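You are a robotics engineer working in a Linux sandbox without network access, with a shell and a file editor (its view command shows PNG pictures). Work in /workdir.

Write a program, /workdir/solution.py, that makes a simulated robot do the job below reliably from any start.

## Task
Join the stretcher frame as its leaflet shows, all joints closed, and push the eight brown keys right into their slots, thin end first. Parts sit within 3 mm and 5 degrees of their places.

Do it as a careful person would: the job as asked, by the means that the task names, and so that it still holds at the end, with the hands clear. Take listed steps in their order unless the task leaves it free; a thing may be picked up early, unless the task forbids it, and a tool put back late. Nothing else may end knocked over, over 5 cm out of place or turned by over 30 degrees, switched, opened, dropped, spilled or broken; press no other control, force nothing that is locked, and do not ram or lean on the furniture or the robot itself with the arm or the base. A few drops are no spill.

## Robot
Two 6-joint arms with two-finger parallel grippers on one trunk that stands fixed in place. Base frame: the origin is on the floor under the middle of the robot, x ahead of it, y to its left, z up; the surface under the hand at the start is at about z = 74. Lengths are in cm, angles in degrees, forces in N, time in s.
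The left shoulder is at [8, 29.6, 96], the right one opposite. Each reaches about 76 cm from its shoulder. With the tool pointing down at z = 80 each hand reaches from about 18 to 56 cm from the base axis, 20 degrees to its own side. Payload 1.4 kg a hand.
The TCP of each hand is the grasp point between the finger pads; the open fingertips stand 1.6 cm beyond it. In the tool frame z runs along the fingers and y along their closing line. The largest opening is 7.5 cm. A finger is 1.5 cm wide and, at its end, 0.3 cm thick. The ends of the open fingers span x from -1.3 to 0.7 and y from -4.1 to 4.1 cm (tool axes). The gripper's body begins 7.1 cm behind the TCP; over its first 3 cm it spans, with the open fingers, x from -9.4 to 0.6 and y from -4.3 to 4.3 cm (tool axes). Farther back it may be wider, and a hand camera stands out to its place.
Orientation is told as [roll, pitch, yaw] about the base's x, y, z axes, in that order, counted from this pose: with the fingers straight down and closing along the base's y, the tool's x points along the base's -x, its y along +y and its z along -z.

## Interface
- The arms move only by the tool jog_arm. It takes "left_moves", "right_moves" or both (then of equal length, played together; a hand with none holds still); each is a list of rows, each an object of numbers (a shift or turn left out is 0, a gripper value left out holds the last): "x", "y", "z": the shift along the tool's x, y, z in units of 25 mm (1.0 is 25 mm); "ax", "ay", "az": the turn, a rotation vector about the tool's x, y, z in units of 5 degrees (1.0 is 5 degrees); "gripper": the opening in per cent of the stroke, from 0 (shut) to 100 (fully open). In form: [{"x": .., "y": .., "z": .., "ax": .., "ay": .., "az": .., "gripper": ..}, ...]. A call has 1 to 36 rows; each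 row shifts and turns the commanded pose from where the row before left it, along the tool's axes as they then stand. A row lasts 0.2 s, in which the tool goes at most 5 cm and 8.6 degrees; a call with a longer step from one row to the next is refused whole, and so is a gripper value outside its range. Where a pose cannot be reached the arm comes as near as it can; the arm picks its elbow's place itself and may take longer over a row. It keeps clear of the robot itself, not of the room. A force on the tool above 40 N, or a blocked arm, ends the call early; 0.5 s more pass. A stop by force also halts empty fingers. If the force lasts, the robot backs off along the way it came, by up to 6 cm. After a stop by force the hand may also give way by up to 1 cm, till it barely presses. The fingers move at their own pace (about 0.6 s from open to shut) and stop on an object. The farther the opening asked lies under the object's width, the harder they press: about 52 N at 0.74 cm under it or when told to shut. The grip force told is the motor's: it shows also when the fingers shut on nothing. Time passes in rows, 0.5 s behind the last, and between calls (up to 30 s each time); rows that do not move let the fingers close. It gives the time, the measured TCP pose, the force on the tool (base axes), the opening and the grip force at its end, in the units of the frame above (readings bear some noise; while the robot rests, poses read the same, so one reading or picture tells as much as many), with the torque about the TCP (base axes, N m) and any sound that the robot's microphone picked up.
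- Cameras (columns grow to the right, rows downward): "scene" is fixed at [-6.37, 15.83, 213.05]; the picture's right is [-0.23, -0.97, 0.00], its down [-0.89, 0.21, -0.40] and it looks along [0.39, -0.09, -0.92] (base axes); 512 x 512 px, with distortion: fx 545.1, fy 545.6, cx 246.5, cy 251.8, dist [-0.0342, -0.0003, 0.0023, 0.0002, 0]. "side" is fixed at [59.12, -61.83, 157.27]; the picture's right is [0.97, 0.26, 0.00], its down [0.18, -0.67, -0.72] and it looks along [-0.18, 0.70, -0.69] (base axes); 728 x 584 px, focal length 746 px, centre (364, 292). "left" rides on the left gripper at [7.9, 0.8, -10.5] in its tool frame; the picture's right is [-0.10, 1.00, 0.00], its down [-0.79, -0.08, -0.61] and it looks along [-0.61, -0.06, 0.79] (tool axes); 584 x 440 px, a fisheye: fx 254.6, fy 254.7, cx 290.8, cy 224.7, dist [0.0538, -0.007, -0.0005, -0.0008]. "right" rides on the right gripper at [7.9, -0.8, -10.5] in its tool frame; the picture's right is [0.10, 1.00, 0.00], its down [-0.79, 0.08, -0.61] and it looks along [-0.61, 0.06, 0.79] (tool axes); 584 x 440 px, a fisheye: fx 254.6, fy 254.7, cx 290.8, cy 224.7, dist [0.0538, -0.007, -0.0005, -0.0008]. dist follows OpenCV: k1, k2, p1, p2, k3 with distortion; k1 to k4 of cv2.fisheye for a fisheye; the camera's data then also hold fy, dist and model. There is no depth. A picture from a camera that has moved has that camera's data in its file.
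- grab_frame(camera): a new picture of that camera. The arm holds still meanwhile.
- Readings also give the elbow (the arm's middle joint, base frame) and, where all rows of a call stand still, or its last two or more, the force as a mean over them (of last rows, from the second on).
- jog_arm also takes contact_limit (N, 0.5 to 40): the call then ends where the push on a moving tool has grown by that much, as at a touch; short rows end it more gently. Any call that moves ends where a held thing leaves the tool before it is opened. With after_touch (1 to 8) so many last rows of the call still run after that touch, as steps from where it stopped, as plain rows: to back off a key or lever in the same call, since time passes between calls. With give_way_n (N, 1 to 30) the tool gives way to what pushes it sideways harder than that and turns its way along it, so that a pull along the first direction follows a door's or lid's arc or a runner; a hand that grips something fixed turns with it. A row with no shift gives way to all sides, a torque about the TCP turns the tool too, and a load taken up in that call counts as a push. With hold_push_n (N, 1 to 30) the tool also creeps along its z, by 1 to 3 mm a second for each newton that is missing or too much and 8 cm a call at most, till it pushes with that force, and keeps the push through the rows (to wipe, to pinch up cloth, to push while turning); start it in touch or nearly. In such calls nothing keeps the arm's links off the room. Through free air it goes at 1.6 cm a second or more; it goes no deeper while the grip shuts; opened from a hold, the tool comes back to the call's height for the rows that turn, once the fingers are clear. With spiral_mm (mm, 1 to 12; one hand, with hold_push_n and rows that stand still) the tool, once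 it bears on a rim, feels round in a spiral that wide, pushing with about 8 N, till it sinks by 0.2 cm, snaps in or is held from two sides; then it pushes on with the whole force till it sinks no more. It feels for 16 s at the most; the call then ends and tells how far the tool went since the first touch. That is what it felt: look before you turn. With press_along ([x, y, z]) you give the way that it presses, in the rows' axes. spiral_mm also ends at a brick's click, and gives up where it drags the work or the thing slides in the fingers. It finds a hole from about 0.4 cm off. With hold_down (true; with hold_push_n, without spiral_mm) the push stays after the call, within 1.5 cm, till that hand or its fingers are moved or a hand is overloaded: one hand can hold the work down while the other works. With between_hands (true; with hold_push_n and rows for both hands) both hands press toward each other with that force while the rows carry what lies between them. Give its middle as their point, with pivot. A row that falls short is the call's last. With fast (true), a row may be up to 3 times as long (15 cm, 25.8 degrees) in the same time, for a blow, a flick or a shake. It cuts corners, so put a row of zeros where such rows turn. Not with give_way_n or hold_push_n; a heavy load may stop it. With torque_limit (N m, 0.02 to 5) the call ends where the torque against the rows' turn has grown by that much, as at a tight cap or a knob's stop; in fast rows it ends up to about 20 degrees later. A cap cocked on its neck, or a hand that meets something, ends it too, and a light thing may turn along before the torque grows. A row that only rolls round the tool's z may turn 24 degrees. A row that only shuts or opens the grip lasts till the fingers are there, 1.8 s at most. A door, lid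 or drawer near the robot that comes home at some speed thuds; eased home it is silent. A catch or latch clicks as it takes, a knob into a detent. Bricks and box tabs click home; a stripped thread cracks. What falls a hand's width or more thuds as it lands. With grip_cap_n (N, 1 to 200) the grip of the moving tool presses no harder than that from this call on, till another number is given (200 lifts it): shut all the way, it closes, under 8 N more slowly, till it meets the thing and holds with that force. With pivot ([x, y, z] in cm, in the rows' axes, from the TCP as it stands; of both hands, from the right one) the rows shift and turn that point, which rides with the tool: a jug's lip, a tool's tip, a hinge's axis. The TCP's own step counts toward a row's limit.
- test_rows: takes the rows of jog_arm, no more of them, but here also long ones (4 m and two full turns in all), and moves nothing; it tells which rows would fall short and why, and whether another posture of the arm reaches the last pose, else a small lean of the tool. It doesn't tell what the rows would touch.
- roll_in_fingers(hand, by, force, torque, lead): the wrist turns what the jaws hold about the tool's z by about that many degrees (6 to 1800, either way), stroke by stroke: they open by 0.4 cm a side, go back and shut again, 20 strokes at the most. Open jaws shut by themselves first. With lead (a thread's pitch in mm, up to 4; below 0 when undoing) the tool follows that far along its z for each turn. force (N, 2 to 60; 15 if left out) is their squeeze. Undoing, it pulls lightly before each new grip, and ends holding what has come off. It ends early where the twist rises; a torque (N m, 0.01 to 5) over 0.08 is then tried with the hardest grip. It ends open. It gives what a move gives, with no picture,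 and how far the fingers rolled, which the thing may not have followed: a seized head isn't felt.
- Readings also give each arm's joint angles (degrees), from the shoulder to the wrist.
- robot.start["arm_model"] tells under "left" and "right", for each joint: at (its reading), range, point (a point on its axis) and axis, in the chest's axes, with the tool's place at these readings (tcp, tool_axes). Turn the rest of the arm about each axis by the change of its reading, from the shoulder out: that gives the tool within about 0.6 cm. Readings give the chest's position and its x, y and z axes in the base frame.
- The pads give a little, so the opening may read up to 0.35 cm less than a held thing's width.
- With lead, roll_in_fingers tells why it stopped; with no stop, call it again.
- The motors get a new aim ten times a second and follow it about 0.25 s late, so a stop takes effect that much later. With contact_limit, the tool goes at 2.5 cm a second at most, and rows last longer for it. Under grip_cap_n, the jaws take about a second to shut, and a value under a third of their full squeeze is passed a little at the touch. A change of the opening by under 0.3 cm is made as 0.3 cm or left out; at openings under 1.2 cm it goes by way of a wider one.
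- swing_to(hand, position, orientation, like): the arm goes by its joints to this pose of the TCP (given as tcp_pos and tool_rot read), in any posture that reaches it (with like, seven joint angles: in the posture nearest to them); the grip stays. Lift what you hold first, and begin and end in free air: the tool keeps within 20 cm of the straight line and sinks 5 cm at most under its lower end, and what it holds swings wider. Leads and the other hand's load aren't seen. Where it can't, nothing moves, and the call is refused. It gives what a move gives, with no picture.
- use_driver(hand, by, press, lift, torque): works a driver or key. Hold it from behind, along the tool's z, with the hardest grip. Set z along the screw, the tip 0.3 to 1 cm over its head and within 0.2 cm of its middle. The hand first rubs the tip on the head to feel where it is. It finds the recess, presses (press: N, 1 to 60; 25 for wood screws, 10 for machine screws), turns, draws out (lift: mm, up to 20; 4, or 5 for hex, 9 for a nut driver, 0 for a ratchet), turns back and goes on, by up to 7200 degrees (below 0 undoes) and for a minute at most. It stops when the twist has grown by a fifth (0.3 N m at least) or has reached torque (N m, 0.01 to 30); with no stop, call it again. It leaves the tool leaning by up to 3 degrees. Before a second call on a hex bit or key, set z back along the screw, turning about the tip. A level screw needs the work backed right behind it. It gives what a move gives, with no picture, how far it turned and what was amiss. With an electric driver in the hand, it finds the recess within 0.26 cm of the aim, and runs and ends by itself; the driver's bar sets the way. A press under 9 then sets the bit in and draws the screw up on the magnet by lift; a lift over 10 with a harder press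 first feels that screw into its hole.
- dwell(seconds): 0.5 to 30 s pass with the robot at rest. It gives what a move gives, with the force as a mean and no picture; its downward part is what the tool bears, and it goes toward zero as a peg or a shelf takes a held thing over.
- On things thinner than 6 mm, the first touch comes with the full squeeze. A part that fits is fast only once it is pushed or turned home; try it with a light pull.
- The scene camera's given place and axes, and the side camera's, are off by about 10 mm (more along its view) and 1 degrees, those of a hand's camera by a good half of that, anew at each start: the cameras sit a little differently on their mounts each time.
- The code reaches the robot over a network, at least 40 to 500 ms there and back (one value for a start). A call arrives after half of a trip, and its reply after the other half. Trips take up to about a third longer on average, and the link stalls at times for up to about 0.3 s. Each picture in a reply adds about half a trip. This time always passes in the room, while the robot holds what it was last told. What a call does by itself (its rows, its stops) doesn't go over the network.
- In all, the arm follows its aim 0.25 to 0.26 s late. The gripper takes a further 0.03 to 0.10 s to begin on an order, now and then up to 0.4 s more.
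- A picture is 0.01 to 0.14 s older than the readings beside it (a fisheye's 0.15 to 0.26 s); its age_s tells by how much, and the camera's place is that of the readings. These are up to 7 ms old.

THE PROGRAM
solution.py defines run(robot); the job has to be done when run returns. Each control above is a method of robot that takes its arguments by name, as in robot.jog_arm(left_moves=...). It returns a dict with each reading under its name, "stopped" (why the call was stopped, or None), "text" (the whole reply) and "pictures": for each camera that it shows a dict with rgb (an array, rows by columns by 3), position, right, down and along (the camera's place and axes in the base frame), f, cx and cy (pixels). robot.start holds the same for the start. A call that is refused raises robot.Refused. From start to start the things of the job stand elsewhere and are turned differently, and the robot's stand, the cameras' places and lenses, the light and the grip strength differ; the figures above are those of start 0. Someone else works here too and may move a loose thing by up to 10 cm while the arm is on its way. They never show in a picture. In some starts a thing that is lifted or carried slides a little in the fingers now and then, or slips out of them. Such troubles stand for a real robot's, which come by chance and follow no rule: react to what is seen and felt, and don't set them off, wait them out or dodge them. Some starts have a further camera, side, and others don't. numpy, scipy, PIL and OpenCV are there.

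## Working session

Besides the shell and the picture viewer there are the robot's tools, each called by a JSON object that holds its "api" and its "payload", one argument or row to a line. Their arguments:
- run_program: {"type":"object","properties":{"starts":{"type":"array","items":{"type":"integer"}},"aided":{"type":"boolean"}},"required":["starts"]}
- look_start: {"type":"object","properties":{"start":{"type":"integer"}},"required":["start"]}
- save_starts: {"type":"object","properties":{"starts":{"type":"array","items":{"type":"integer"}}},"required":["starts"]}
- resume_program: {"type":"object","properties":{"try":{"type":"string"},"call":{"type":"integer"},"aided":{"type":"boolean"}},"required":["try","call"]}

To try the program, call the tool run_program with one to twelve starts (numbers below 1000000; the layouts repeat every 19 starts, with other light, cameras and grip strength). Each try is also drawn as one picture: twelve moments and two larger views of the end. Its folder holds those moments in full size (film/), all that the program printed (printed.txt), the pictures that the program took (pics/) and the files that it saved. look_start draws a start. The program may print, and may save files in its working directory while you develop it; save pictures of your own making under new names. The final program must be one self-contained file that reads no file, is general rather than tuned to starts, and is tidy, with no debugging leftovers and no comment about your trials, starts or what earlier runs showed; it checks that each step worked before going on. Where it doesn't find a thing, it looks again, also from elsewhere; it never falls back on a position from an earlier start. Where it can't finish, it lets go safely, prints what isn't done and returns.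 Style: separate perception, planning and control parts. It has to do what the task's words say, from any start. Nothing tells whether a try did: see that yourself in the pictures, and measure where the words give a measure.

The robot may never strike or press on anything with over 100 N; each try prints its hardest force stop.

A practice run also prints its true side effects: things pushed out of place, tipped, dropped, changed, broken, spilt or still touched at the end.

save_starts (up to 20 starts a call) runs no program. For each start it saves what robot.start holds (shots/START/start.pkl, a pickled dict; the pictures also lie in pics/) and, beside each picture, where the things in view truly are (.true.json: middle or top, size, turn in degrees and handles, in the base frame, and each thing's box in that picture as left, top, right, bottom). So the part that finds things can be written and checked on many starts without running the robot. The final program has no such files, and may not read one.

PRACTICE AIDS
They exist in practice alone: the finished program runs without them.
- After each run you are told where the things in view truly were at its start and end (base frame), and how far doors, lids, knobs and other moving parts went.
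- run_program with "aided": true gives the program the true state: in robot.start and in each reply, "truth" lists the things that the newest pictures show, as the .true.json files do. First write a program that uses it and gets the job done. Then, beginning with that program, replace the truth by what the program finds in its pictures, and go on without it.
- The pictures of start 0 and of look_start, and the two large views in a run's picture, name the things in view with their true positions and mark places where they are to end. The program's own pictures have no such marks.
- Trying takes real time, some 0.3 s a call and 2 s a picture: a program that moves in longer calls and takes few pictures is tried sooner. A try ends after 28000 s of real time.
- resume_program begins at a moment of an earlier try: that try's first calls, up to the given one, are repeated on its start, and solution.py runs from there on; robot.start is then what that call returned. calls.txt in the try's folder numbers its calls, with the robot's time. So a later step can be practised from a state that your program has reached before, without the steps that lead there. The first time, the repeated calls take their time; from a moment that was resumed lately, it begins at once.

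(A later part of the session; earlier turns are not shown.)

```bash
cd /workdir && cat src/45_eyes.py src/35_search.py
```

```text
# ======================================================================================
# Perception: the bench's free area, and keeping every part in sight
# ======================================================================================

CELL = 0.25
MAP_X, MAP_Y = np.arange(5, 100, CELL), np.arange(-70, 80, CELL)
SURE_HEIGHT, TALLEST = 79.5, 93.0       # an unknown thing is taken to reach the first, and may reach the second
KEY_HEIGHTS = KEY_THICK / 2 + np.array([TABLE_Z + RACK_TOP, TABLE_Z, BAR_TOP, TABLE_Z + RACK_PLATE])


def cells_of(points):
    """Index of the map's cells under points."""
    return tuple(np.clip(((points[..., k] - axis[0]) / CELL + 0.5).astype(np.int32), 0, len(axis) - 1)
                 for k, axis in enumerate((MAP_X, MAP_Y)))


class Terrain:
    """Where the bench is bare, and how high the things that aren't the job's may reach, from a scene picture."""

    def __init__(self, view, things):
        bare = self.bare_pixels(view, things)
        self.top = np.full((len(MAP_X), len(MAP_Y)), TALLEST, np.float32)
        for z in (90, 87, 84, 82, SURE_HEIGHT, TABLE_Z):
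            self.top[overhead(view, bare, MAP_X, MAP_Y, z) > 0.5] = z
        green = overhead(view, view.colours.bench, MAP_X, MAP_Y, TABLE_Z) > 0.5
        green = cv2.morphologyEx(green.astype(np.uint8), cv2.MORPH_OPEN, disc(2))
        columns = green.sum(0) * CELL > 15
        ys, starts = MAP_Y[columns], MAP_X[green.argmax(0)[columns]]
        lines = lattice(np.arange(10, 45, 0.2), np.linspace(-0.06, 0.06, 25))
        votes = np.exp(-((lines[:, :1] + lines[:, 1:] * ys - starts) / 0.3) ** 2).sum(1)
        front, slope = lines[votes.argmax()]
        inward = MAP_X[:, None] - front - slope * MAP_Y
        self.bench = (self.top == TABLE_Z) & (inward > 0) & (MAP_Y > ys.min()) & (MAP_Y < ys.max())
        self.top[inward < 1.5] = TABLE_Z

    @staticmethod
    def bare_pixels(view, things):
        """The pixels that show the bench or a known part. A shiny thing's wall mirrors the bench, but dimly."""
        bench, light = view.colours.bench, view.rgb[..., 1]
        known = cv2.dilate(silhouette(view, things), disc(3)) > 0
        bare = cv2.morphologyEx(((bench > 0.5) | known).astype(np.uint8), cv2.MORPH_CLOSE, disc(3))
        dim = light * cv2.GaussianBlur(bench, (0, 0), 15) < 0.85 * cv2.GaussianBlur(bench * light, (0, 0), 15)
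        bare[dim & ~known & (cv2.erode(bare, disc(7)) == 0)] = 0
        bare = cv2.morphologyEx(bare, cv2.MORPH_CLOSE, disc(2))
        return cv2.morphologyEx(bare, cv2.MORPH_OPEN, disc(3)) * view.usable


class Eyes:
    """Takes pictures, keeps the world up to date with them and finds parts that are not where they were."""

    def __init__(self, robot):
        self.robot, self.world = robot, World(robot.start)
        self.terrain = None

    def look(self, camera):
        world = self.world
        view = world.view_of(camera, self.robot.grab_frame(camera=camera)["pictures"][camera])
        misfits = world.observe(view, world.things)
        if self.regroup(view, view.seen + misfits):
            view.seen = []
            misfits = world.observe(view, world.things)
        found = [thing for thing in misfits if self.follow(view, thing)]
        found += self.find_lost(view)
        if found:
            world.observe(view, found, wary=False)
        self.tell_apart(view)
        return view

    def survey(self):
        """Looks at the whole bench from the fixed camera."""
        view = self.look("scene")
        if self.terrain is None or not any(thing.lost for thing in self.world.all):
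            self.terrain = Terrain(view, self.world.things)

    def regroup(self, view, shown):
        """Where the joined bars fit badly, tries whether they have been pushed as a whole; tells whether they have."""
        world = self.world
        bars = [bar for bar in world.joined if bar.shape is not KEY and not (bar.holder or bar.lost)]
        if not view.hand or not any(bar.shown > 40 and bar.share < 0.72 for bar in bars if bar in shown):
            return False
        scenery = [Body(body.shape, body.pose, body.rides, traced=False) for body in view.bodies if body not in world.joined]

        def fitted(motion):
            bodies = [Body(bar.shape, motion @ bar.pose) for bar in bars]
            fit(view, bodies + scenery, bodies, spread_of(*(0.3, 0.3, 0.002, 0.02, 0.02, 1.5) * len(bars)))
            return sum(body.matched for body in bodies) / max(sum(body.shown for body in bodies), 1)

        group = [Body(bar.shape, bar.pose) for bar in bars]
        middle = np.mean([bar.pose[:3, 3] for bar in bars], 0)
        motion = align(view, group + scenery, group, np.array((2.5, 2.5, 0, 0, 0, 4)), middle)
        if fitted(motion) < fitted(np.eye(4)) + 0.1:
            return False
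        for bar in bars:
            bar.pose = motion @ bar.pose
            world.loosen([bar], (0.3, 0.3, 0, 0, 0, 1.5))
        world.loosen(bars, (0.5, 0.5, 0, 0, 0, 2))
        return True

    def follow(self, view, thing):
        """Tries for a thing that doesn't fit its place whether it lies close by; it is lost if it is plainly gone."""
        if thing.holder:
            return self.follow_load(view, thing)
        if thing.shown < 15 or not (view.hand or absent(view, thing)):
            return False
        shapes = [thing.shape.kind, ROLLED[thing.shape.kind]] if thing.tumbled else [thing.shape]
        body = best_fit(view, shapes, thing.pose, [body for body in view.bodies if body is not thing])
        if view.hand and body.share > 0.7 and body.matched >= 15:
            self.world.unsettle(thing)
            if not thing.host:
                thing.shape, thing.pose = body.shape, body.pose
            return True
        if thing.shape is not RACK and not thing.driven and absent(view, thing):
            self.world.lose(thing)
            self.world.update(view)
        return False

    def follow_load(self, view, thing):
        """Finds a part that has slid or tipped in the fingers."""
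        tool, others = thing.holder.tool, [body for body in view.bodies if body is not thing]
        tip = 15 if thing.shape is KEY else 5
        slips = lattice([0], [0], (0, 0.5) if thing.shape is KEY else (0, 0.7, 1.4, 2.1), [0], (0, tip, -tip), [0])
        bodies = [snapped(view, thing.shape, tool @ nudged(pose(), slip) @ thing.grip, others,
                          (0.8, 0.03, 0.4, 0.3, tip / 2, 0.3)) for slip in slips]
        body = max(bodies, key=lambda body: body.merit + 0.2 * (body is bodies[0]))
        if body.share > 0.7:
            thing.grip = inverse(tool) @ body.pose
            self.world.carry()
        self.world.unsettle(thing)
        return True

    def find_lost(self, view):
        """Searches a picture for the lost things: near their last place, or all over the bench."""
        found = []
        for group in ([self.world.rack], self.world.longs, self.world.pieces, self.world.keys):
            lost = [thing for thing in group if thing.lost]
            if not lost:
                continue
            if group is self.world.keys and not self.world.rack.lost and all(key.pose is None for key in lost):
                centre, radius = self.world.rack.pose[:3, 3], 12
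            elif view.hand:
                centre, radius = apply(view.pose, (0, 0, view.pose[2, 3] - TABLE_Z)), 22
            else:
                centre, radius = np.array([52.0, 8.0]), 50
            for body in sorted(self.sightings(view, lost, centre, radius), key=lambda b: -b.merit):
                if lost and self.may_lie(body.shape, body.pose):
                    thing = min(lost, key=lambda t: 0 if t.pose is None else norm(t.pose[:2, 3] - body.pose[:2, 3]))
                    self.adopt(view, thing, body)
                    found.append(thing)
                    lost.remove(thing)
        return found

    def sightings(self, view, lost, centre, radius):
        """Yields the bodies like the lost things that a picture shows beside those that are accounted for."""
        shape = lost[0].shape.kind
        shapes = [SHORT, BRACE] if shape in (SHORT, BRACE) else [shape]
        shapes += [ROLLED[thing.shape.kind] for thing in lost if thing.tumbled]
        for thing in lost:
            if view.hand and thing in self.world.joined and shape is not KEY:
                body = snapped(view, thing.shape, thing.pose, view.bodies)
                if body.share > 0.7 and body.matched >= 40:
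                    yield body
        for height in KEY_HEIGHTS if shape is KEY else [rest_height(shape)]:
            for rough in itertools.islice(search(view, shapes[0], height, view.bodies, centre, radius), 14):
                if not self.may_lie(shape, rough):
                    continue
                body = max((best_fit(view, shapes, rough @ flat(0, 0, 0, end), view.bodies)
                            for end in ((0, 180) if shape is KEY else (0,))), key=lambda body: body.merit)
                if body.merit > (0.5 if view.hand else 0.25 if shape is RACK else 0.4) and body.matched >= 8:
                    yield body

    def stray(self, view, centre):
        """The rough pose of the unknown brown patch nearest to a point: a key that leans or stands on its edge."""
        step, height = 0.1, TABLE_Z + 0.9
        xs, ys = centre[:2, None] + np.arange(-11, 11, step)
        cells = lattice(xs, ys, [height])
        known = silhouette(view, [Body(RAILS, body.pose) if body.shape is RACK else body for body in view.bodies])
        brown = view.colours.key * (cv2.dilate(known, disc(2)) == 0) * view.usable
        brown = (overhead(view, brown, xs, ys, height) > 0.5) & self.terrain.bench[cells_of(cells)].reshape(len(xs), -1)
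        count, labels = cv2.connectedComponents(cv2.morphologyEx(brown.astype(np.uint8), cv2.MORPH_OPEN, disc(1)))
        options = []
        for patch in (cells[labels.ravel() == k] for k in range(1, count)):
            axis = np.linalg.eigh(np.cov(patch[:, :2].T))[1][:, 1]
            if len(patch) * step ** 2 > 1.0 and np.ptp(patch[:, :2] @ axis) < 3 * KEY_HALF:
                options.append(flat(*patch.mean(0), np.degrees(np.arctan2(axis[1], axis[0]))))
        return min(options, key=lambda where: norm(where[:3, 3] - centre), default=None)

    def may_lie(self, shape, where):
        """Whether there is room for a thing at this pose and, for a key, something for it to lie on."""
        spine = apply(where, lattice(np.linspace(-0.7, 0.7, 9) * shape.half[0], [0], [0]))
        support = TABLE_Z
        for other in self.world.things:
            local = np.abs(apply(inverse(other.pose), spine))
            over = (local[:, :2] < other.shape.core[:2]).all(1) & (other.holder is None)
            if over.any() and (shape is not KEY or other.shape is KEY):
                return False
            if over[4]:
                on_rail = abs(local[4, 1] - RAIL_AT) < RAIL_WIDTH / 2
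                support = TABLE_Z + (RACK_TOP if on_rail else RACK_PLATE) if other.shape is RACK else BAR_TOP
        if shape is not KEY:
            return True
        ring = cells_of(apply(where, lattice((-2.5, 0, 2.5), (-2, 2), [0])))
        if support == TABLE_Z and (self.terrain is None or self.terrain.bench[ring].mean() < 0.8):
            return False
        return abs(where[2, 3] - KEY_THICK / 2 - support) < 0.1

    def adopt(self, view, thing, body):
        """Takes a body that was found in a picture for a lost thing."""
        where = body.pose
        if thing.pose is not None and thing.shape is not KEY and where[:3, 0] @ thing.pose[:3, 0] < 0:
            where = where @ flat(0, 0, 0, 180)
        rough = 3.0 if thing.pose is None else 1.5
        fallen = thing.shape is KEY and thing.pose is not None and where[2, 3] > TABLE_Z + KEY_THICK
        askew = (0.3, 4, 4) if fallen else (0.003, 0.02, 0.02)
        if thing.pose is None:
            thing.shape = body.shape
        elif thing.tumbled:
            thing.shape = thing.shape.kind if body.shape is body.shape.kind else ROLLED[thing.shape.kind]
            where = level(where, rest_height(thing.shape))
        self.world.put(thing, where, (rough, rough, *askew, 6))
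        thing.facing = min(thing.facing, 1.0)
        self.world.update(view)

    def tell_apart(self, view):
        """Gathers evidence on which bar is stamped, which piece is the brace and where the holes face."""
        world = self.world
        seen = [thing for thing in view.seen if not (thing.holder or thing.lost or thing.tumbled)]
        for bar in set(seen) & set(world.longs):
            bar.stamp = max(bar.stamp, stamp_cue(view, bar))
        if not self.brace_known() and all(piece.shape is piece.shape.kind for piece in world.pieces):
            for piece in set(seen) & set(world.pieces):
                others = [body for body in view.bodies if body is not piece]
                brace, short = (snapped(view, shape, piece.pose, others) for shape in (BRACE, SHORT))
                piece.narrow += (brace.merit - short.merit) * min(short.shown / 100, 1)
            for piece in world.pieces:
                shape = BRACE if piece is max(world.pieces, key=lambda p: p.narrow) else SHORT
                if shape is not piece.shape and not piece.lost:
                    world.loosen([piece], (0.3, 0.3, 0, 0, 0, 1))
                piece.shape = shape
        for bar in seen:
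            if view.hand and bar.shape in (LONG, SHORT):
                bar.facing = min(bar.facing + hole_cue(view, bar), 8.0)
                if bar.facing < 0 and not any(key.host is bar for key in world.keys):
                    bar.pose, bar.facing = bar.pose @ flat(0, 0, 0, 180), -bar.facing

    def brace_known(self):
        second, first = sorted(piece.narrow for piece in self.world.pieces)[1:]
        return first - second > 0.8

    def stamp_known(self):
        other, stamped = sorted(bar.stamp for bar in self.world.longs)
        return stamped > 0.025 and stamped > 2 * other


# ======================================================================================
# Perception: finding parts anywhere in a picture, and telling them apart
# ======================================================================================


def silhouette(view, bodies):
    """The pixels that these bodies cover."""
    mask = np.zeros(view.usable.shape, np.uint8)
    for body in bodies:
        place = view.local(body)
        for corners in body.shape.corners:
            steps = np.linspace(0, 1, 9)[:, None, None]
            points = apply(place, corners[:4] + steps * (corners[4:] - corners[:4]))
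            for piece in zip(points, points[1:]):
                piece = np.vstack(piece)
                piece = piece[piece[:, 2] > 0.5]
                if len(piece) > 2:
                    cv2.fillConvexPoly(mask, cv2.convexHull(np.rint(view.pixels(piece)).astype(np.int32)), 1)
    return mask


def overhead(view, image, xs, ys, z):
    """An image as it lies on a level grid; rows follow x and columns y."""
    points = np.stack(np.broadcast_arrays(xs[:, None], ys[None], z), -1)
    return sample(image.astype(np.float32), view.project(points))


def disc(radius):
    size = 2 * int(round(radius)) + 1
    return cv2.getStructuringElement(cv2.MORPH_ELLIPSE, (size, size))


@functools.cache
def stencil(shape, yaw, step):
    """Weights that are positive on a shape's footprint and negative on a ring around it."""
    corners = apply(flat(0, 0, 0, yaw), shape.corners)[..., 1::-1] / step
    half = int(np.abs(corners).max()) + 5
    inside = np.zeros((2 * half + 1,) * 2, np.uint8)
    for block in corners:
        cv2.fillConvexPoly(inside, cv2.convexHull(np.rint(16 * (block + half)).astype(np.int32)), 1, shift=4)
    ring, core = cv2.dilate(inside, disc(3)) - inside, cv2.erode(inside, disc(1))
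    return (core / core.sum() - ring / ring.sum()).astype(np.float32)


def search(view, shape, height, others, centre, radius):
    """Yields rough level poses of a shape at this height whose footprint has the right colour, the best first.

    Only the square of this radius about the centre is searched; others are the bodies that are accounted for.
    """
    length, width = 2 * shape.half[:2]
    step = 0.16 if shape is KEY else 0.33
    xs, ys = (np.arange(c - radius - length / 2, c + radius + length / 2, step) for c in centre[:2])
    if shape is KEY:
        image, others = view.colours.key, [body for body in others if body.shape.material[0] != WOOD]
    else:
        image = cv2.morphologyEx(view.colours.wood, cv2.MORPH_CLOSE, disc(4 if view.fisheye else 1))
    hidden = np.maximum(silhouette(view, others), ~view.usable)
    levels = height + 0.8 * shape.corners[0, :2, 2]
    column = np.min([overhead(view, np.maximum(image, hidden), xs, ys, z) for z in levels], 0)
    unknown = np.min([overhead(view, hidden, xs, ys, z) for z in levels], 0)
    evidence = column * (2 - unknown) - 1
    yaws = np.arange(0, 180, 2 if shape.kind is LONG else 6)
    scores = np.array([cv2.filter2D(evidence, -1, stencil(shape, yaw, step)) for yaw in yaws])
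    best, cells = scores.max(0), np.stack(np.broadcast_arrays(xs[:, None], ys, height), -1)
    while best.max() > 1.1:
        i, j = np.unravel_index(best.argmax(), best.shape)
        found = flat(*cells[i, j], yaws[scores[:, i, j].argmax()])
        near = np.abs(apply(inverse(found), cells))
        best[(near[..., 0] < 0.7 * length) & (near[..., 1] < 0.9 * width)] = 0
        yield found


def snapped(view, shape, where, others, spread=(0.6, 0.6, 0.002, 0.02, 0.02, 4.0)):
    """A body of this shape, moved from a rough pose onto the picture's edges; merit tells how well it fits."""
    body, axes = Body(shape, where), both(where[:3, :3])
    scenery = [Body(other.shape, other.pose, other.rides, traced=False) for other in others]
    _, outline = fit(view, [body] + scenery, [body], axes @ spread_of(*spread) @ axes.T,
                     (12, 8, 5, 3, 2) if view.fisheye else (4, 3, 2, 2))
    body.merit = float(np.mean(outline.good / (1 + (outline.error / 0.4) ** 2))) if body.shown else 0.0
    return body


def best_fit(view, shapes, where, others):
    """Like snapped, for the best of several shapes; a bar is taken to lie on its side only if that is plain."""
    bodies = [snapped(view, shape, level(where, rest_height(shape)) if shape.kind in ROLLED else where, others)
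              for shape in shapes]
    return max(bodies, key=lambda body: body.merit - 0.08 * (body.shape is not body.shape.kind))


def surface(view, body, points):
    """Where points on a body's surface lie in the picture, and whether each is in plain sight."""
    local = apply(view.local(body), points.reshape(-1, 3))
    distance, _, _ = cast(view, view.bodies, unit(local))
    pixels = view.pixels(local)
    seen = view.inside(pixels) & (np.abs(distance - np.linalg.norm(local, axis=1)) < 0.15)
    return pixels.reshape(points.shape[:-1] + (2,)), seen.reshape(points.shape[:-1])


def absent(view, body):
    """Whether the place where a body's top should show has plainly not its colour."""
    pixels, seen = surface(view, body, lattice(np.linspace(-0.9, 0.9, 16), (-0.2, 0.2), [1]) * body.shape.core)
    colours = view.colours
    colour = sample(colours.key if body.shape is KEY else np.maximum(colours.wood, colours.glare), pixels)
    return seen.sum() >= 8 and colour[seen].mean() < 0.6


def hole_cue(view, body):
    """Evidence that a bar's holes are in the face that its pose names (above 0) or in the opposite one.

    A face that looks blank counts for little, since a hole seen from above shows its lit floor.
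    """
    evidence = 0.0
    patch = lattice((0.0, -1.9, 1.9), [0], np.linspace(-0.4, 0.4, 5)).reshape(3, 5, 3)
    for side in (1, -1):
        for centre in body.shape.holes[np.abs(body.shape.holes[:, 0]) < CORNER_AT - 1]:
            pixels, seen = surface(view, body, centre * (1, side, 1) + patch)
            if seen.all() and norm(pixels[0, -1] - pixels[0, 0]) > 3:
                bright = np.log(sample(view.rgb, pixels)[..., :2].mean(2) + 5)
                evidence += side * np.clip(((bright[1:].min(0) - bright[0]).max() - 0.12) / 0.2, -0.1, 1)
    return evidence


def holes_on_top(view, bar):
    """Whether a bar that lies on its side has its holes up."""
    return hole_cue(view, Body(bar.shape.kind, bar.pose @ pose(matrix=rot((90, 0, 0))))) > 0.4


def stamp_cue(view, body):
    """How much darker and bluer than elsewhere the most inked stretch of a long bar's top is."""
    across = np.linspace(-1.2, 1.2, 13)
    points = lattice(np.arange(-18, 18.1, 0.2), across, [BAR_HEIGHT / 2]).reshape(-1, len(across), 3)
    pixels, seen = surface(view, body, points)
    seen = seen.all(1) & (np.linalg.norm(pixels[:, -1] - pixels[:, 0], axis=1) > 5)
    if seen.sum() < 60:
        return 0.0
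    logs = np.log(sample(view.rgb, pixels[seen]) + 5)
    contrast = logs[:, 3:-3] - logs[:, [0, 1, -2, -1]].mean(1, keepdims=True)
    contrast -= np.median(contrast, 0)
    ink = np.minimum(-contrast[..., 0], contrast[..., 2] - contrast[..., 0]).mean(1)
    return np.convolve(ink, np.ones(25) / 25, "valid").max()
```

```bash
cd /workdir && sed -n 186,228p src/75_skills.py; cat src/40_world.py
```

```text
        arm.nudge(plan.length * way, 0.6)
        arm.nudge(5 * UP)
        self.eyes.look(arm.name)

    def drag(self, key, grasp, step):
        """Sets the shut fingertips on a key and drags it over the bench."""
        arm = self.hover(grasp.name, 0.0, key, lambda: backed_off(key.pose @ grasp.hold.tool, BAR_TOP + 0.3), 0.0)
        self.descend(arm, key.pose @ grasp.hold.tool, 0.1)
        arm.press_to(arm.model.reading[2, 3], PRELOAD)
        self.world.put(key, shifted(key.pose, step), (0.7, 0.7, 0.003, 0.02, 0.02, 12))
        arm.shove(step)
        arm.relax()
        self.withdraw(arm, BAR_TOP)

    def rake(self, frame, grasp, way):
        """Sweeps the shut fingertips low over the bench; the next sweep will go another way."""
        start, *_, end = way @ grasp.hold.tool
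        arm = self.reach(grasp.name, backed_off(start, BAR_TOP + 1.5), 0.0)
        self.planner.shunned.append((arm.model, start))
        self.descend(arm, start, 0.15)
        arm.nudge((end - start)[:3, 3], 0.5)
        if frame:
            self.jolt(frame)
        self.withdraw(arm, BAR_TOP)

    def tip_over(self, arm, where, side):
        """Tips the bar in the hand, which lies on its side, over its edge and lets it fall upright."""
        bar = arm.load
        shape, to_tool = bar.shape, inverse(bar.grip)
        tools = [where @ tipped(shape, side, angle) @ to_tool for angle in np.linspace(0, TIPPING, 6)]
        arm.move(*shifted(tools, LOW_LIFT * UP), speed=1.5, turn=5.0)
        with contextlib.suppress(Setback):
            arm.steer(tools[-1], speed=0.5, shift=0.12, turn=1.0, contact_limit=TOUCH)
        self.let_go(arm, 0.5)
        bar.shape, bar.tumbled, bar.facing = shape.kind, True, min(bar.facing, 1.0)
        self.world.put(bar, level(where @ tipped(shape, side, 90), BAR_Z), (1, 1, 0.003, 0.02, 0.02, 4))
        arm.move(arm.tool @ pose((0, 0, -4)), speed=0.6)
        arm.move(in_reach(arm.model, shifted(arm.tool, 5 * UP)), speed=1.5)
        self.eyes.look(arm.name)

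    def jolt(self, frame):
        """Something has touched the frame: it may have moved as a whole, and each bar by itself."""
        bars = [bar for bar in frame.bars() if not bar.holder]
# ======================================================================================
# Perception: one Kalman filter over the arms' errors, the fixed camera and the parts
# ======================================================================================


class Thing(Body):
    """A part that the filter follows. While it rides in a hand (holder) or in a bar (host), grip is its pose there."""

    def __init__(self, shape, state):
        super().__init__(shape, None)
        self.state = state
        self.lost = True
        self.holder = self.host = self.grip = None
        self.facing = 0.0       # evidence that its holes face the way that its pose says
        self.narrow = 0.0       # evidence that it is the brace
        self.stamp = 0.0        # evidence that it bears the stamp
        self.tumbled = False    # it may have rolled over since it was last in a hand
        self.driven = False     # it is a key that the jaws have felt to be home

    @property
    def base(self):
        """The frame that it rides in, if any."""
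        return self.holder.tool if self.holder else self.host.pose if self.host else None


class HandModel:
    """Where a tool truly is, as a linear function of unknown joint offsets, sag, play and mounting errors."""

    SPREAD = np.concatenate([[0.8, 0.8, 0.8, 1.6, 1.6, 1.6],      # joint offsets
                             [0.05, 0.06, 0.3, 0.3],              # sag under gravity
                             [0.04] * 6,                          # play
                             [0.15, 0.15, 0.15, 0.3, 0.3, 0.3],   # tool
                             [1.0, 1.0, 0.3, 0.2, 0.2, 0.9],      # arm's base
                             [0.06, 0.06],                        # link lengths
                             [0.05, 0.05, 0.04, 0.1, 0.1, 0.1]])  # what changes from place to place

    def __init__(self, kinematics):
        self.kinematics = kinematics
        self.values = np.zeros(len(self.SPREAD))
        self.values[10:16] = -0.06
        self.play = np.zeros(6)
        self.joints = self.reading = self.state = None
        self.mount = self.lens = None
        self.opening = 7.5

    def follow(self, joints):
        """Notes on which side of its play each joint lies."""
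        if self.joints is not None:
            self.play = np.clip(self.play + (joints - self.joints) / 0.1, -1, 1)
        self.joints = joints

    def effects(self, reading, joints):
        _, axes, points = self.kinematics.forward(joints)
        tcp, matrix = reading[:3, 3], reading[:3, :3]
        turns = np.vstack([np.radians(np.cross(axes, tcp - points).T), axes.T])
        loads = (((points[1] + points[2]) / 2, 1.3, 1), ((points[2] + points[3]) / 2, 1.0, 2),
                 (points[4], 0.6, 3), (apply(reading, (-4, 0, -10)), 1.0, 5))
        torque = [sum(mass * axes[j] @ np.cross(centre - points[j], -0.0981 * UP)
                      for centre, mass, last in loads if j <= last) for j in range(1, 5)]
        links = np.vstack([unit(np.diff(points[1:4], axis=0)).T, np.zeros((3, 2))])
        return np.hstack([turns, turns[:, 1:5] * torque, turns * self.play, both(matrix),
                          lever(tcp - points[0]), links, np.eye(6)])

    @property
    def tool(self):
        return nudged(self.reading, self.effects(self.reading, self.joints) @ self.values)

    def tool_at(self, joints):
        reading = self.kinematics.forward(joints)[0]
        return nudged(reading, self.effects(reading, joints) @ self.values)

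    def reading_for(self, tool):
        """The reading at which the tool will truly have this pose."""
        reading = tool
        for _ in range(3):
            joints = self.kinematics.solve(reading)
            joints[2] = max(joints[2], 20.0)
            reading = nudged(tool, -self.effects(reading, joints) @ self.values)
        return reading

    def joints_for(self, tools):
        """About the joint angles that will be read at these true poses."""
        base = self.kinematics.base
        stand = nudged(pose(base), self.values[22:28]) @ pose(-base)
        mount = nudged(pose(), self.values[16:22])
        return self.kinematics.solve(inverse(stand) @ tools @ inverse(mount)) - self.values[:6]

    def margins(self, tools):
        return self.kinematics.margin(self.joints_for(tools))

    def bulk(self):
        """Rough shapes of the whole arm, to know what it hides from other cameras."""
        _, _, points = self.kinematics.forward(self.joints)
        tool = self.tool
        bodies = [Body(gripper_shape(round(self.opening, 1), 0.3), tool, traced=False),
                  Body(WRIST_SHAPE, tool, traced=False)]
        for a, b in zip(points[1:3], points[2:4]):
            x = unit(b - a)
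            y = unit(np.cross(UP, x))
            bodies.append(Body(LINK_SHAPE, pose((a + b) / 2, np.stack([x, y, np.cross(x, y)], 1)), traced=False))
        return bodies


WRIST_SHAPE = Shape([(box(-11, 2, -6, 6, -28, -12) + box(0, 10, -2.5, 2.5, -16, -8.5), UNKNOWN)], 5.0)
LINK_SHAPE = Shape([(box(-17, 17, -4.5, 4.5, -5, 5), UNKNOWN)], 5.0)


class World:
    """What is believed about the arms and the parts, with one joint covariance."""

    def __init__(self, start):
        self.covariance = np.zeros((0, 0))
        chest = pose(start["chest position"], Rotation.from_matrix(np.array(start["chest axes"]).T).as_matrix())
        self.hands = {name: HandModel(Kinematics(start["arm_model"][name], chest)) for name in HANDS}
        for hand in self.hands.values():
            hand.state = self.extend(spread_of(*hand.SPREAD))
        self.scene_pose = View(start["pictures"]["scene"]).pose
        self.scene_state = self.extend(spread_of(0.8, 0.8, 1.3, 0.7, 0.7, 0.7))
        self.all = [Thing(shape, self.extend(np.zeros((6, 6))))
                    for shape in [RACK] + [LONG] * 2 + [SHORT] * 3 + [KEY] * 8]
        self.rack, self.longs, self.pieces, self.keys = self.all[0], self.all[1:3], self.all[3:6], self.all[6:]
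        self.joined = []        # the parts that are in the frame
        self.read(start)
        for name in HANDS:
            self.calibrate_mount(name, start["pictures"][name])

    @property
    def things(self):
        return [thing for thing in self.all if not thing.lost and not (thing.host and thing.host.lost)]

    def extend(self, block):
        old, new = len(self.covariance), len(block)
        self.covariance = np.pad(self.covariance, (0, new))
        self.covariance[old:, old:] = block
        return slice(old, old + new)

    def read(self, readings):
        """Takes in the readings after a move."""
        for name, hand in self.hands.items():
            turn = Rotation.from_euler("xyz", readings[name + "_tool_rot"], degrees=True).as_matrix()
            reading = pose(readings[name + "_tcp_pos"], turn @ TOOL_DOWN)
            if hand.reading is not None:
                step = difference(reading, hand.reading)
                kept = np.exp(-norm(step[:3]) / 8 - norm(step[3:]) / 25)
                local = slice(hand.state.stop - 6, hand.state.stop)
                hand.values[-6:] *= kept
                self.covariance[local] *= kept
                self.covariance[:, local] *= kept
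                self.covariance[local, local] += (1 - kept ** 2) * spread_of(*hand.SPREAD[-6:])
            joints = hand.kinematics.solve(reading)
            if joints[2] < 22:
                joints = np.array(readings[name + "_joint angles"])[hand.kinematics.used]
            hand.reading, hand.opening = reading, readings[name + "_grip_width"]
            hand.follow(joints)
        self.carry()

    def carry(self):
        for thing in self.things:
            if thing.grip is not None:
                thing.pose = thing.base @ thing.grip

    def shift(self, things, step):
        for thing in things:
            thing.pose = shifted(thing.pose, step)
        self.carry()

    def through_hand(self, hand, point):
        """How the state moves a frame that rides on a tool."""
        rows = np.zeros((6, len(self.covariance)))
        rows[:, hand.state] = lever(point - hand.tool[:3, 3]) @ hand.effects(hand.reading, hand.joints)
        return rows

    def through_base(self, thing):
        """How the state moves a thing by moving what it rides in."""
        if thing.holder:
            return self.through_hand(thing.holder, thing.pose[:3, 3])
        return lever(thing.pose[:3, 3] - thing.host.pose[:3, 3]) @ self.dependence(thing.host)

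    def dependence(self, thing):
        """How the state moves a thing."""
        if thing.grip is None:
            return np.eye(len(self.covariance))[thing.state]
        rows = self.through_base(thing)
        rows[:, thing.state] = both(thing.base[:3, :3])
        return rows

    def deviation(self, thing):
        rows = self.dependence(thing)
        return np.sqrt(np.diag(rows @ self.covariance @ rows.T))

    def restate(self, thing, rows):
        change = np.eye(len(self.covariance))
        change[thing.state] = rows
        self.covariance = change @ self.covariance @ change.T

    def attach(self, thing, hand=None, bar=None):
        """From now on the thing moves with the hand, or with the bar."""
        rows = self.dependence(thing)
        thing.holder, thing.host = hand, bar
        self.restate(thing, both(thing.base[:3, :3].T) @ (rows - self.through_base(thing)))
        thing.grip = inverse(thing.base) @ thing.pose

    def seat(self, thing, spread):
        """The pads have closed on a thing: they centre it between them and turn it parallel to them."""
        grip = thing.grip
        middle = apply(grip, apply(inverse(grip), (0, 0, 1)) * (1, 0, 0))
        turn = np.degrees(np.cross(grip[:3, 1], (0, np.sign(grip[1, 1]), 0)))
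        thing.grip = pose(middle * (1, 0, 1), rot(turn)) @ pose(-middle) @ grip
        self.carry()
        self.loosen([thing], spread + np.abs(np.r_[middle * (0, 0.3, 0), 0.3 * turn]), thing.holder.tool)

    def detach(self, thing):
        self.restate(thing, self.dependence(thing))
        thing.holder = thing.host = thing.grip = None

    def lose(self, thing):
        thing.tumbled |= thing.holder is not None and thing.shape is not KEY
        self.detach(thing)
        thing.lost = True

    def tie(self, key, bar, where, spread):
        """A key is known to have this pose by its place in a bar."""
        self.put(key, where, np.zeros(6))
        key.host, key.grip = bar, inverse(bar.pose) @ where
        self.loosen([key], spread, where)

    def loosen(self, things, spread, frame=None):
        """The things may have moved together by this spread, told in a frame (else about their middle)."""
        if frame is None:
            frame = pose(np.mean([t.pose[:3, 3] for t in things], 0))
        effect = np.zeros((len(self.covariance), 6))
        for thing in things:
            axes = np.eye(3) if thing.grip is None else thing.base[:3, :3].T
            effect[thing.state] = both(axes) @ lever(thing.pose[:3, 3] - frame[:3, 3]) @ both(frame[:3, :3])
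        self.covariance += effect @ spread_of(*spread) @ effect.T

    def put(self, thing, where, spread):
        """Forgets what was known of a loose thing's pose and takes this one."""
        self.covariance[thing.state] = self.covariance[:, thing.state] = 0
        self.covariance[thing.state, thing.state] = spread_of(*spread)
        thing.holder = thing.host = thing.grip = None
        thing.pose, thing.lost, thing.driven = where, False, False
        self.carry()

    def correct(self, step):
        for hand in self.hands.values():
            hand.values += step[hand.state]
        self.scene_pose = nudged(self.scene_pose, step[self.scene_state])
        for thing in self.things:
            if thing.grip is None:
                thing.pose = nudged(thing.pose, step[thing.state])
            else:
                thing.grip = nudged(thing.grip, step[thing.state])
        self.carry()

    def measure(self, rows, surprise, spread):
        """Takes in a direct measurement: rows times the state's error is surprise."""
        gain = self.covariance @ rows.T @ np.linalg.inv(rows @ self.covariance @ rows.T + spread_of(*spread))
        self.covariance = self.covariance - gain @ rows @ self.covariance
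        self.correct(gain @ surprise)

    def rest(self, things, height):
        """These things lie level at this height."""
        for thing in things:
            surprise = difference(level(thing.pose, height), thing.pose)[2:5]
            self.measure(self.dependence(thing)[2:5], surprise, (0.005, 0.05, 0.05))

    def calibrate_mount(self, name, picture):
        """Finds how the hand's camera sits on the tool from the outline of the fingers."""
        hand, view = self.hands[name], View(picture)
        fingers = Body(gripper_shape(round(hand.opening, 1)), inverse(view.pose) @ hand.reading, rides=True)
        fit(view, [fingers], [fingers], spread_of(0.5, 0.5, 0.7, 0.3, 0.3, 0.3), (25, 15, 8, 4, 2, 2))
        hand.mount, hand.lens = inverse(fingers.pose), view

    def view_of(self, camera, picture):
        """The picture as a view, with the bodies that hide things from it."""
        view = View(picture)
        view.hand, view.colours = self.hands.get(camera), Colours(view)
        view.covers = [body for name, hand in self.hands.items() if name != camera for body in hand.bulk()]
        if view.hand:
            fingers = gripper_shape(round(view.hand.opening, 1), 0.05)
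            view.covers.append(Body(fingers, inverse(view.hand.mount), rides=True, traced=False))
        self.update(view)
        return view

    def update(self, view):
        """Gives a view its camera's pose, how the state moves that, and the bodies, all as now believed."""
        self.carry()
        if view.hand:
            view.pose = view.hand.tool @ view.hand.mount
            view.rows = self.through_hand(view.hand, view.pose[:3, 3])
        else:
            view.pose, view.rows = self.scene_pose, np.eye(len(self.covariance))[self.scene_state]
        view.bodies = self.things + view.covers

    def first_guess(self, view):
        """The camera's pose, searched for widely if it is only roughly known against the things."""
        loose = [thing for thing in self.things if not (thing.host or thing).holder]
        pivot = view.hand.tool[:3, 3] if view.hand else view.pose[:3, 3]
        sways = []
        for thing in loose:
            rows = (lever(pivot - view.pose[:3, 3]) @ view.rows
                    - lever(pivot - thing.pose[:3, 3]) @ self.dependence(thing))
            sways.append(np.sqrt(np.diag(rows @ self.covariance @ rows.T)))
        sway = np.min(sways, 0) if sways else np.zeros(6)
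        if not view.hand or sway.max() < 0.5:
            return view.pose
        return inverse(align(view, view.bodies, loose, 1.3 * sway, pivot)) @ view.pose

    def observe(self, view, things, wary=True):
        """Takes in what a view shows of these things. Gives those that should show but don't fit."""
        self.update(view)
        believed = {thing: thing.pose for thing in [view] + self.things}
        guess = view.pose = self.first_guess(view)
        for thing in self.things:
            thing.traced = thing in things
        counts = np.bincount(Outline(view, view.bodies).body, minlength=len(view.bodies)) if things else ()
        seen = [thing for thing, count in zip(self.things, counts) if count >= 6]
        misfits, eased = [], []
        while seen:
            for thing in self.things:
                thing.traced = thing in seen
            view.pose, free = guess, [view] + seen
            rows = np.vstack([view.rows] + [self.dependence(thing) for thing in seen])
            noise = np.array((0.012, 0.012, 0.008, 0.08, 0.08, 0.08)) * (1 if view.hand else 4)
            prior = rows @ self.covariance @ rows.T + spread_of(*[0.01] * 3, *[0.03] * 3, *np.tile(noise, len(seen)))
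            after, view.outline = fit(view, view.bodies, free, prior, (12, 8, 5, 3, 2) if view.hand else (5, 3, 2, 2),
                                      [believed[thing] for thing in free])
            step = np.concatenate([difference(thing.pose, believed[thing]) for thing in free])
            for thing in seen:
                thing.pose = believed[thing]
            poor = [thing for thing in seen if thing.share < self.least_share(view, thing, wary)]
            moved = self.most_moved(seen, prior, step)
            if poor:
                misfits += poor
                seen = [thing for thing in seen if thing not in poor]
            elif moved and moved not in eased:
                eased.append(moved)
                self.unsettle(moved)
            else:
                gain = self.covariance @ rows.T @ np.linalg.inv(prior)
                self.covariance = self.covariance - gain @ (prior - after) @ gain.T
                self.covariance = (self.covariance + self.covariance.T) / 2
                self.correct(gain @ step)
                break
        view.seen += seen
        self.update(view)
        return misfits

    def unsettle(self, thing):
        """A thing may have moved in the ways that are open to it."""
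        if thing.holder:
            self.loosen([thing], (0.4, 0.04, 0.4, 0.4, 3, 3 if thing.shape is KEY else 0.4), thing.holder.tool)
        elif thing.host:
            self.loosen([thing], (0.4, 0.1, 0.02, 0.3, 1, 3), thing.pose)
        else:
            self.loosen([thing], (0.5, 0.5, 0, 0, 0, 4))

    @staticmethod
    def least_share(view, thing, wary):
        """How much of a thing's outline must be found for the fit to count; a bar that has slid still fits in part."""
        if not view.hand:
            return 0.35
        return 0.75 if wary and thing.holder and thing.shape is not KEY else 0.55

    @staticmethod
    def most_moved(things, prior, step):
        """The thing, if any, whose own motion explains a surprise far beyond what the prior allows."""
        weights = np.linalg.inv(prior)
        pull, gains = weights @ step, []
        for k, thing in enumerate(things, 1):
            own = 6 * k + (np.arange(6) if thing.holder else np.array([0, 1, 5]))
            gains.append(pull[own] @ np.linalg.solve(weights[np.ix_(own, own)], pull[own]))
        return things[int(np.argmax(gains))] if max(gains) > 40 else None
```

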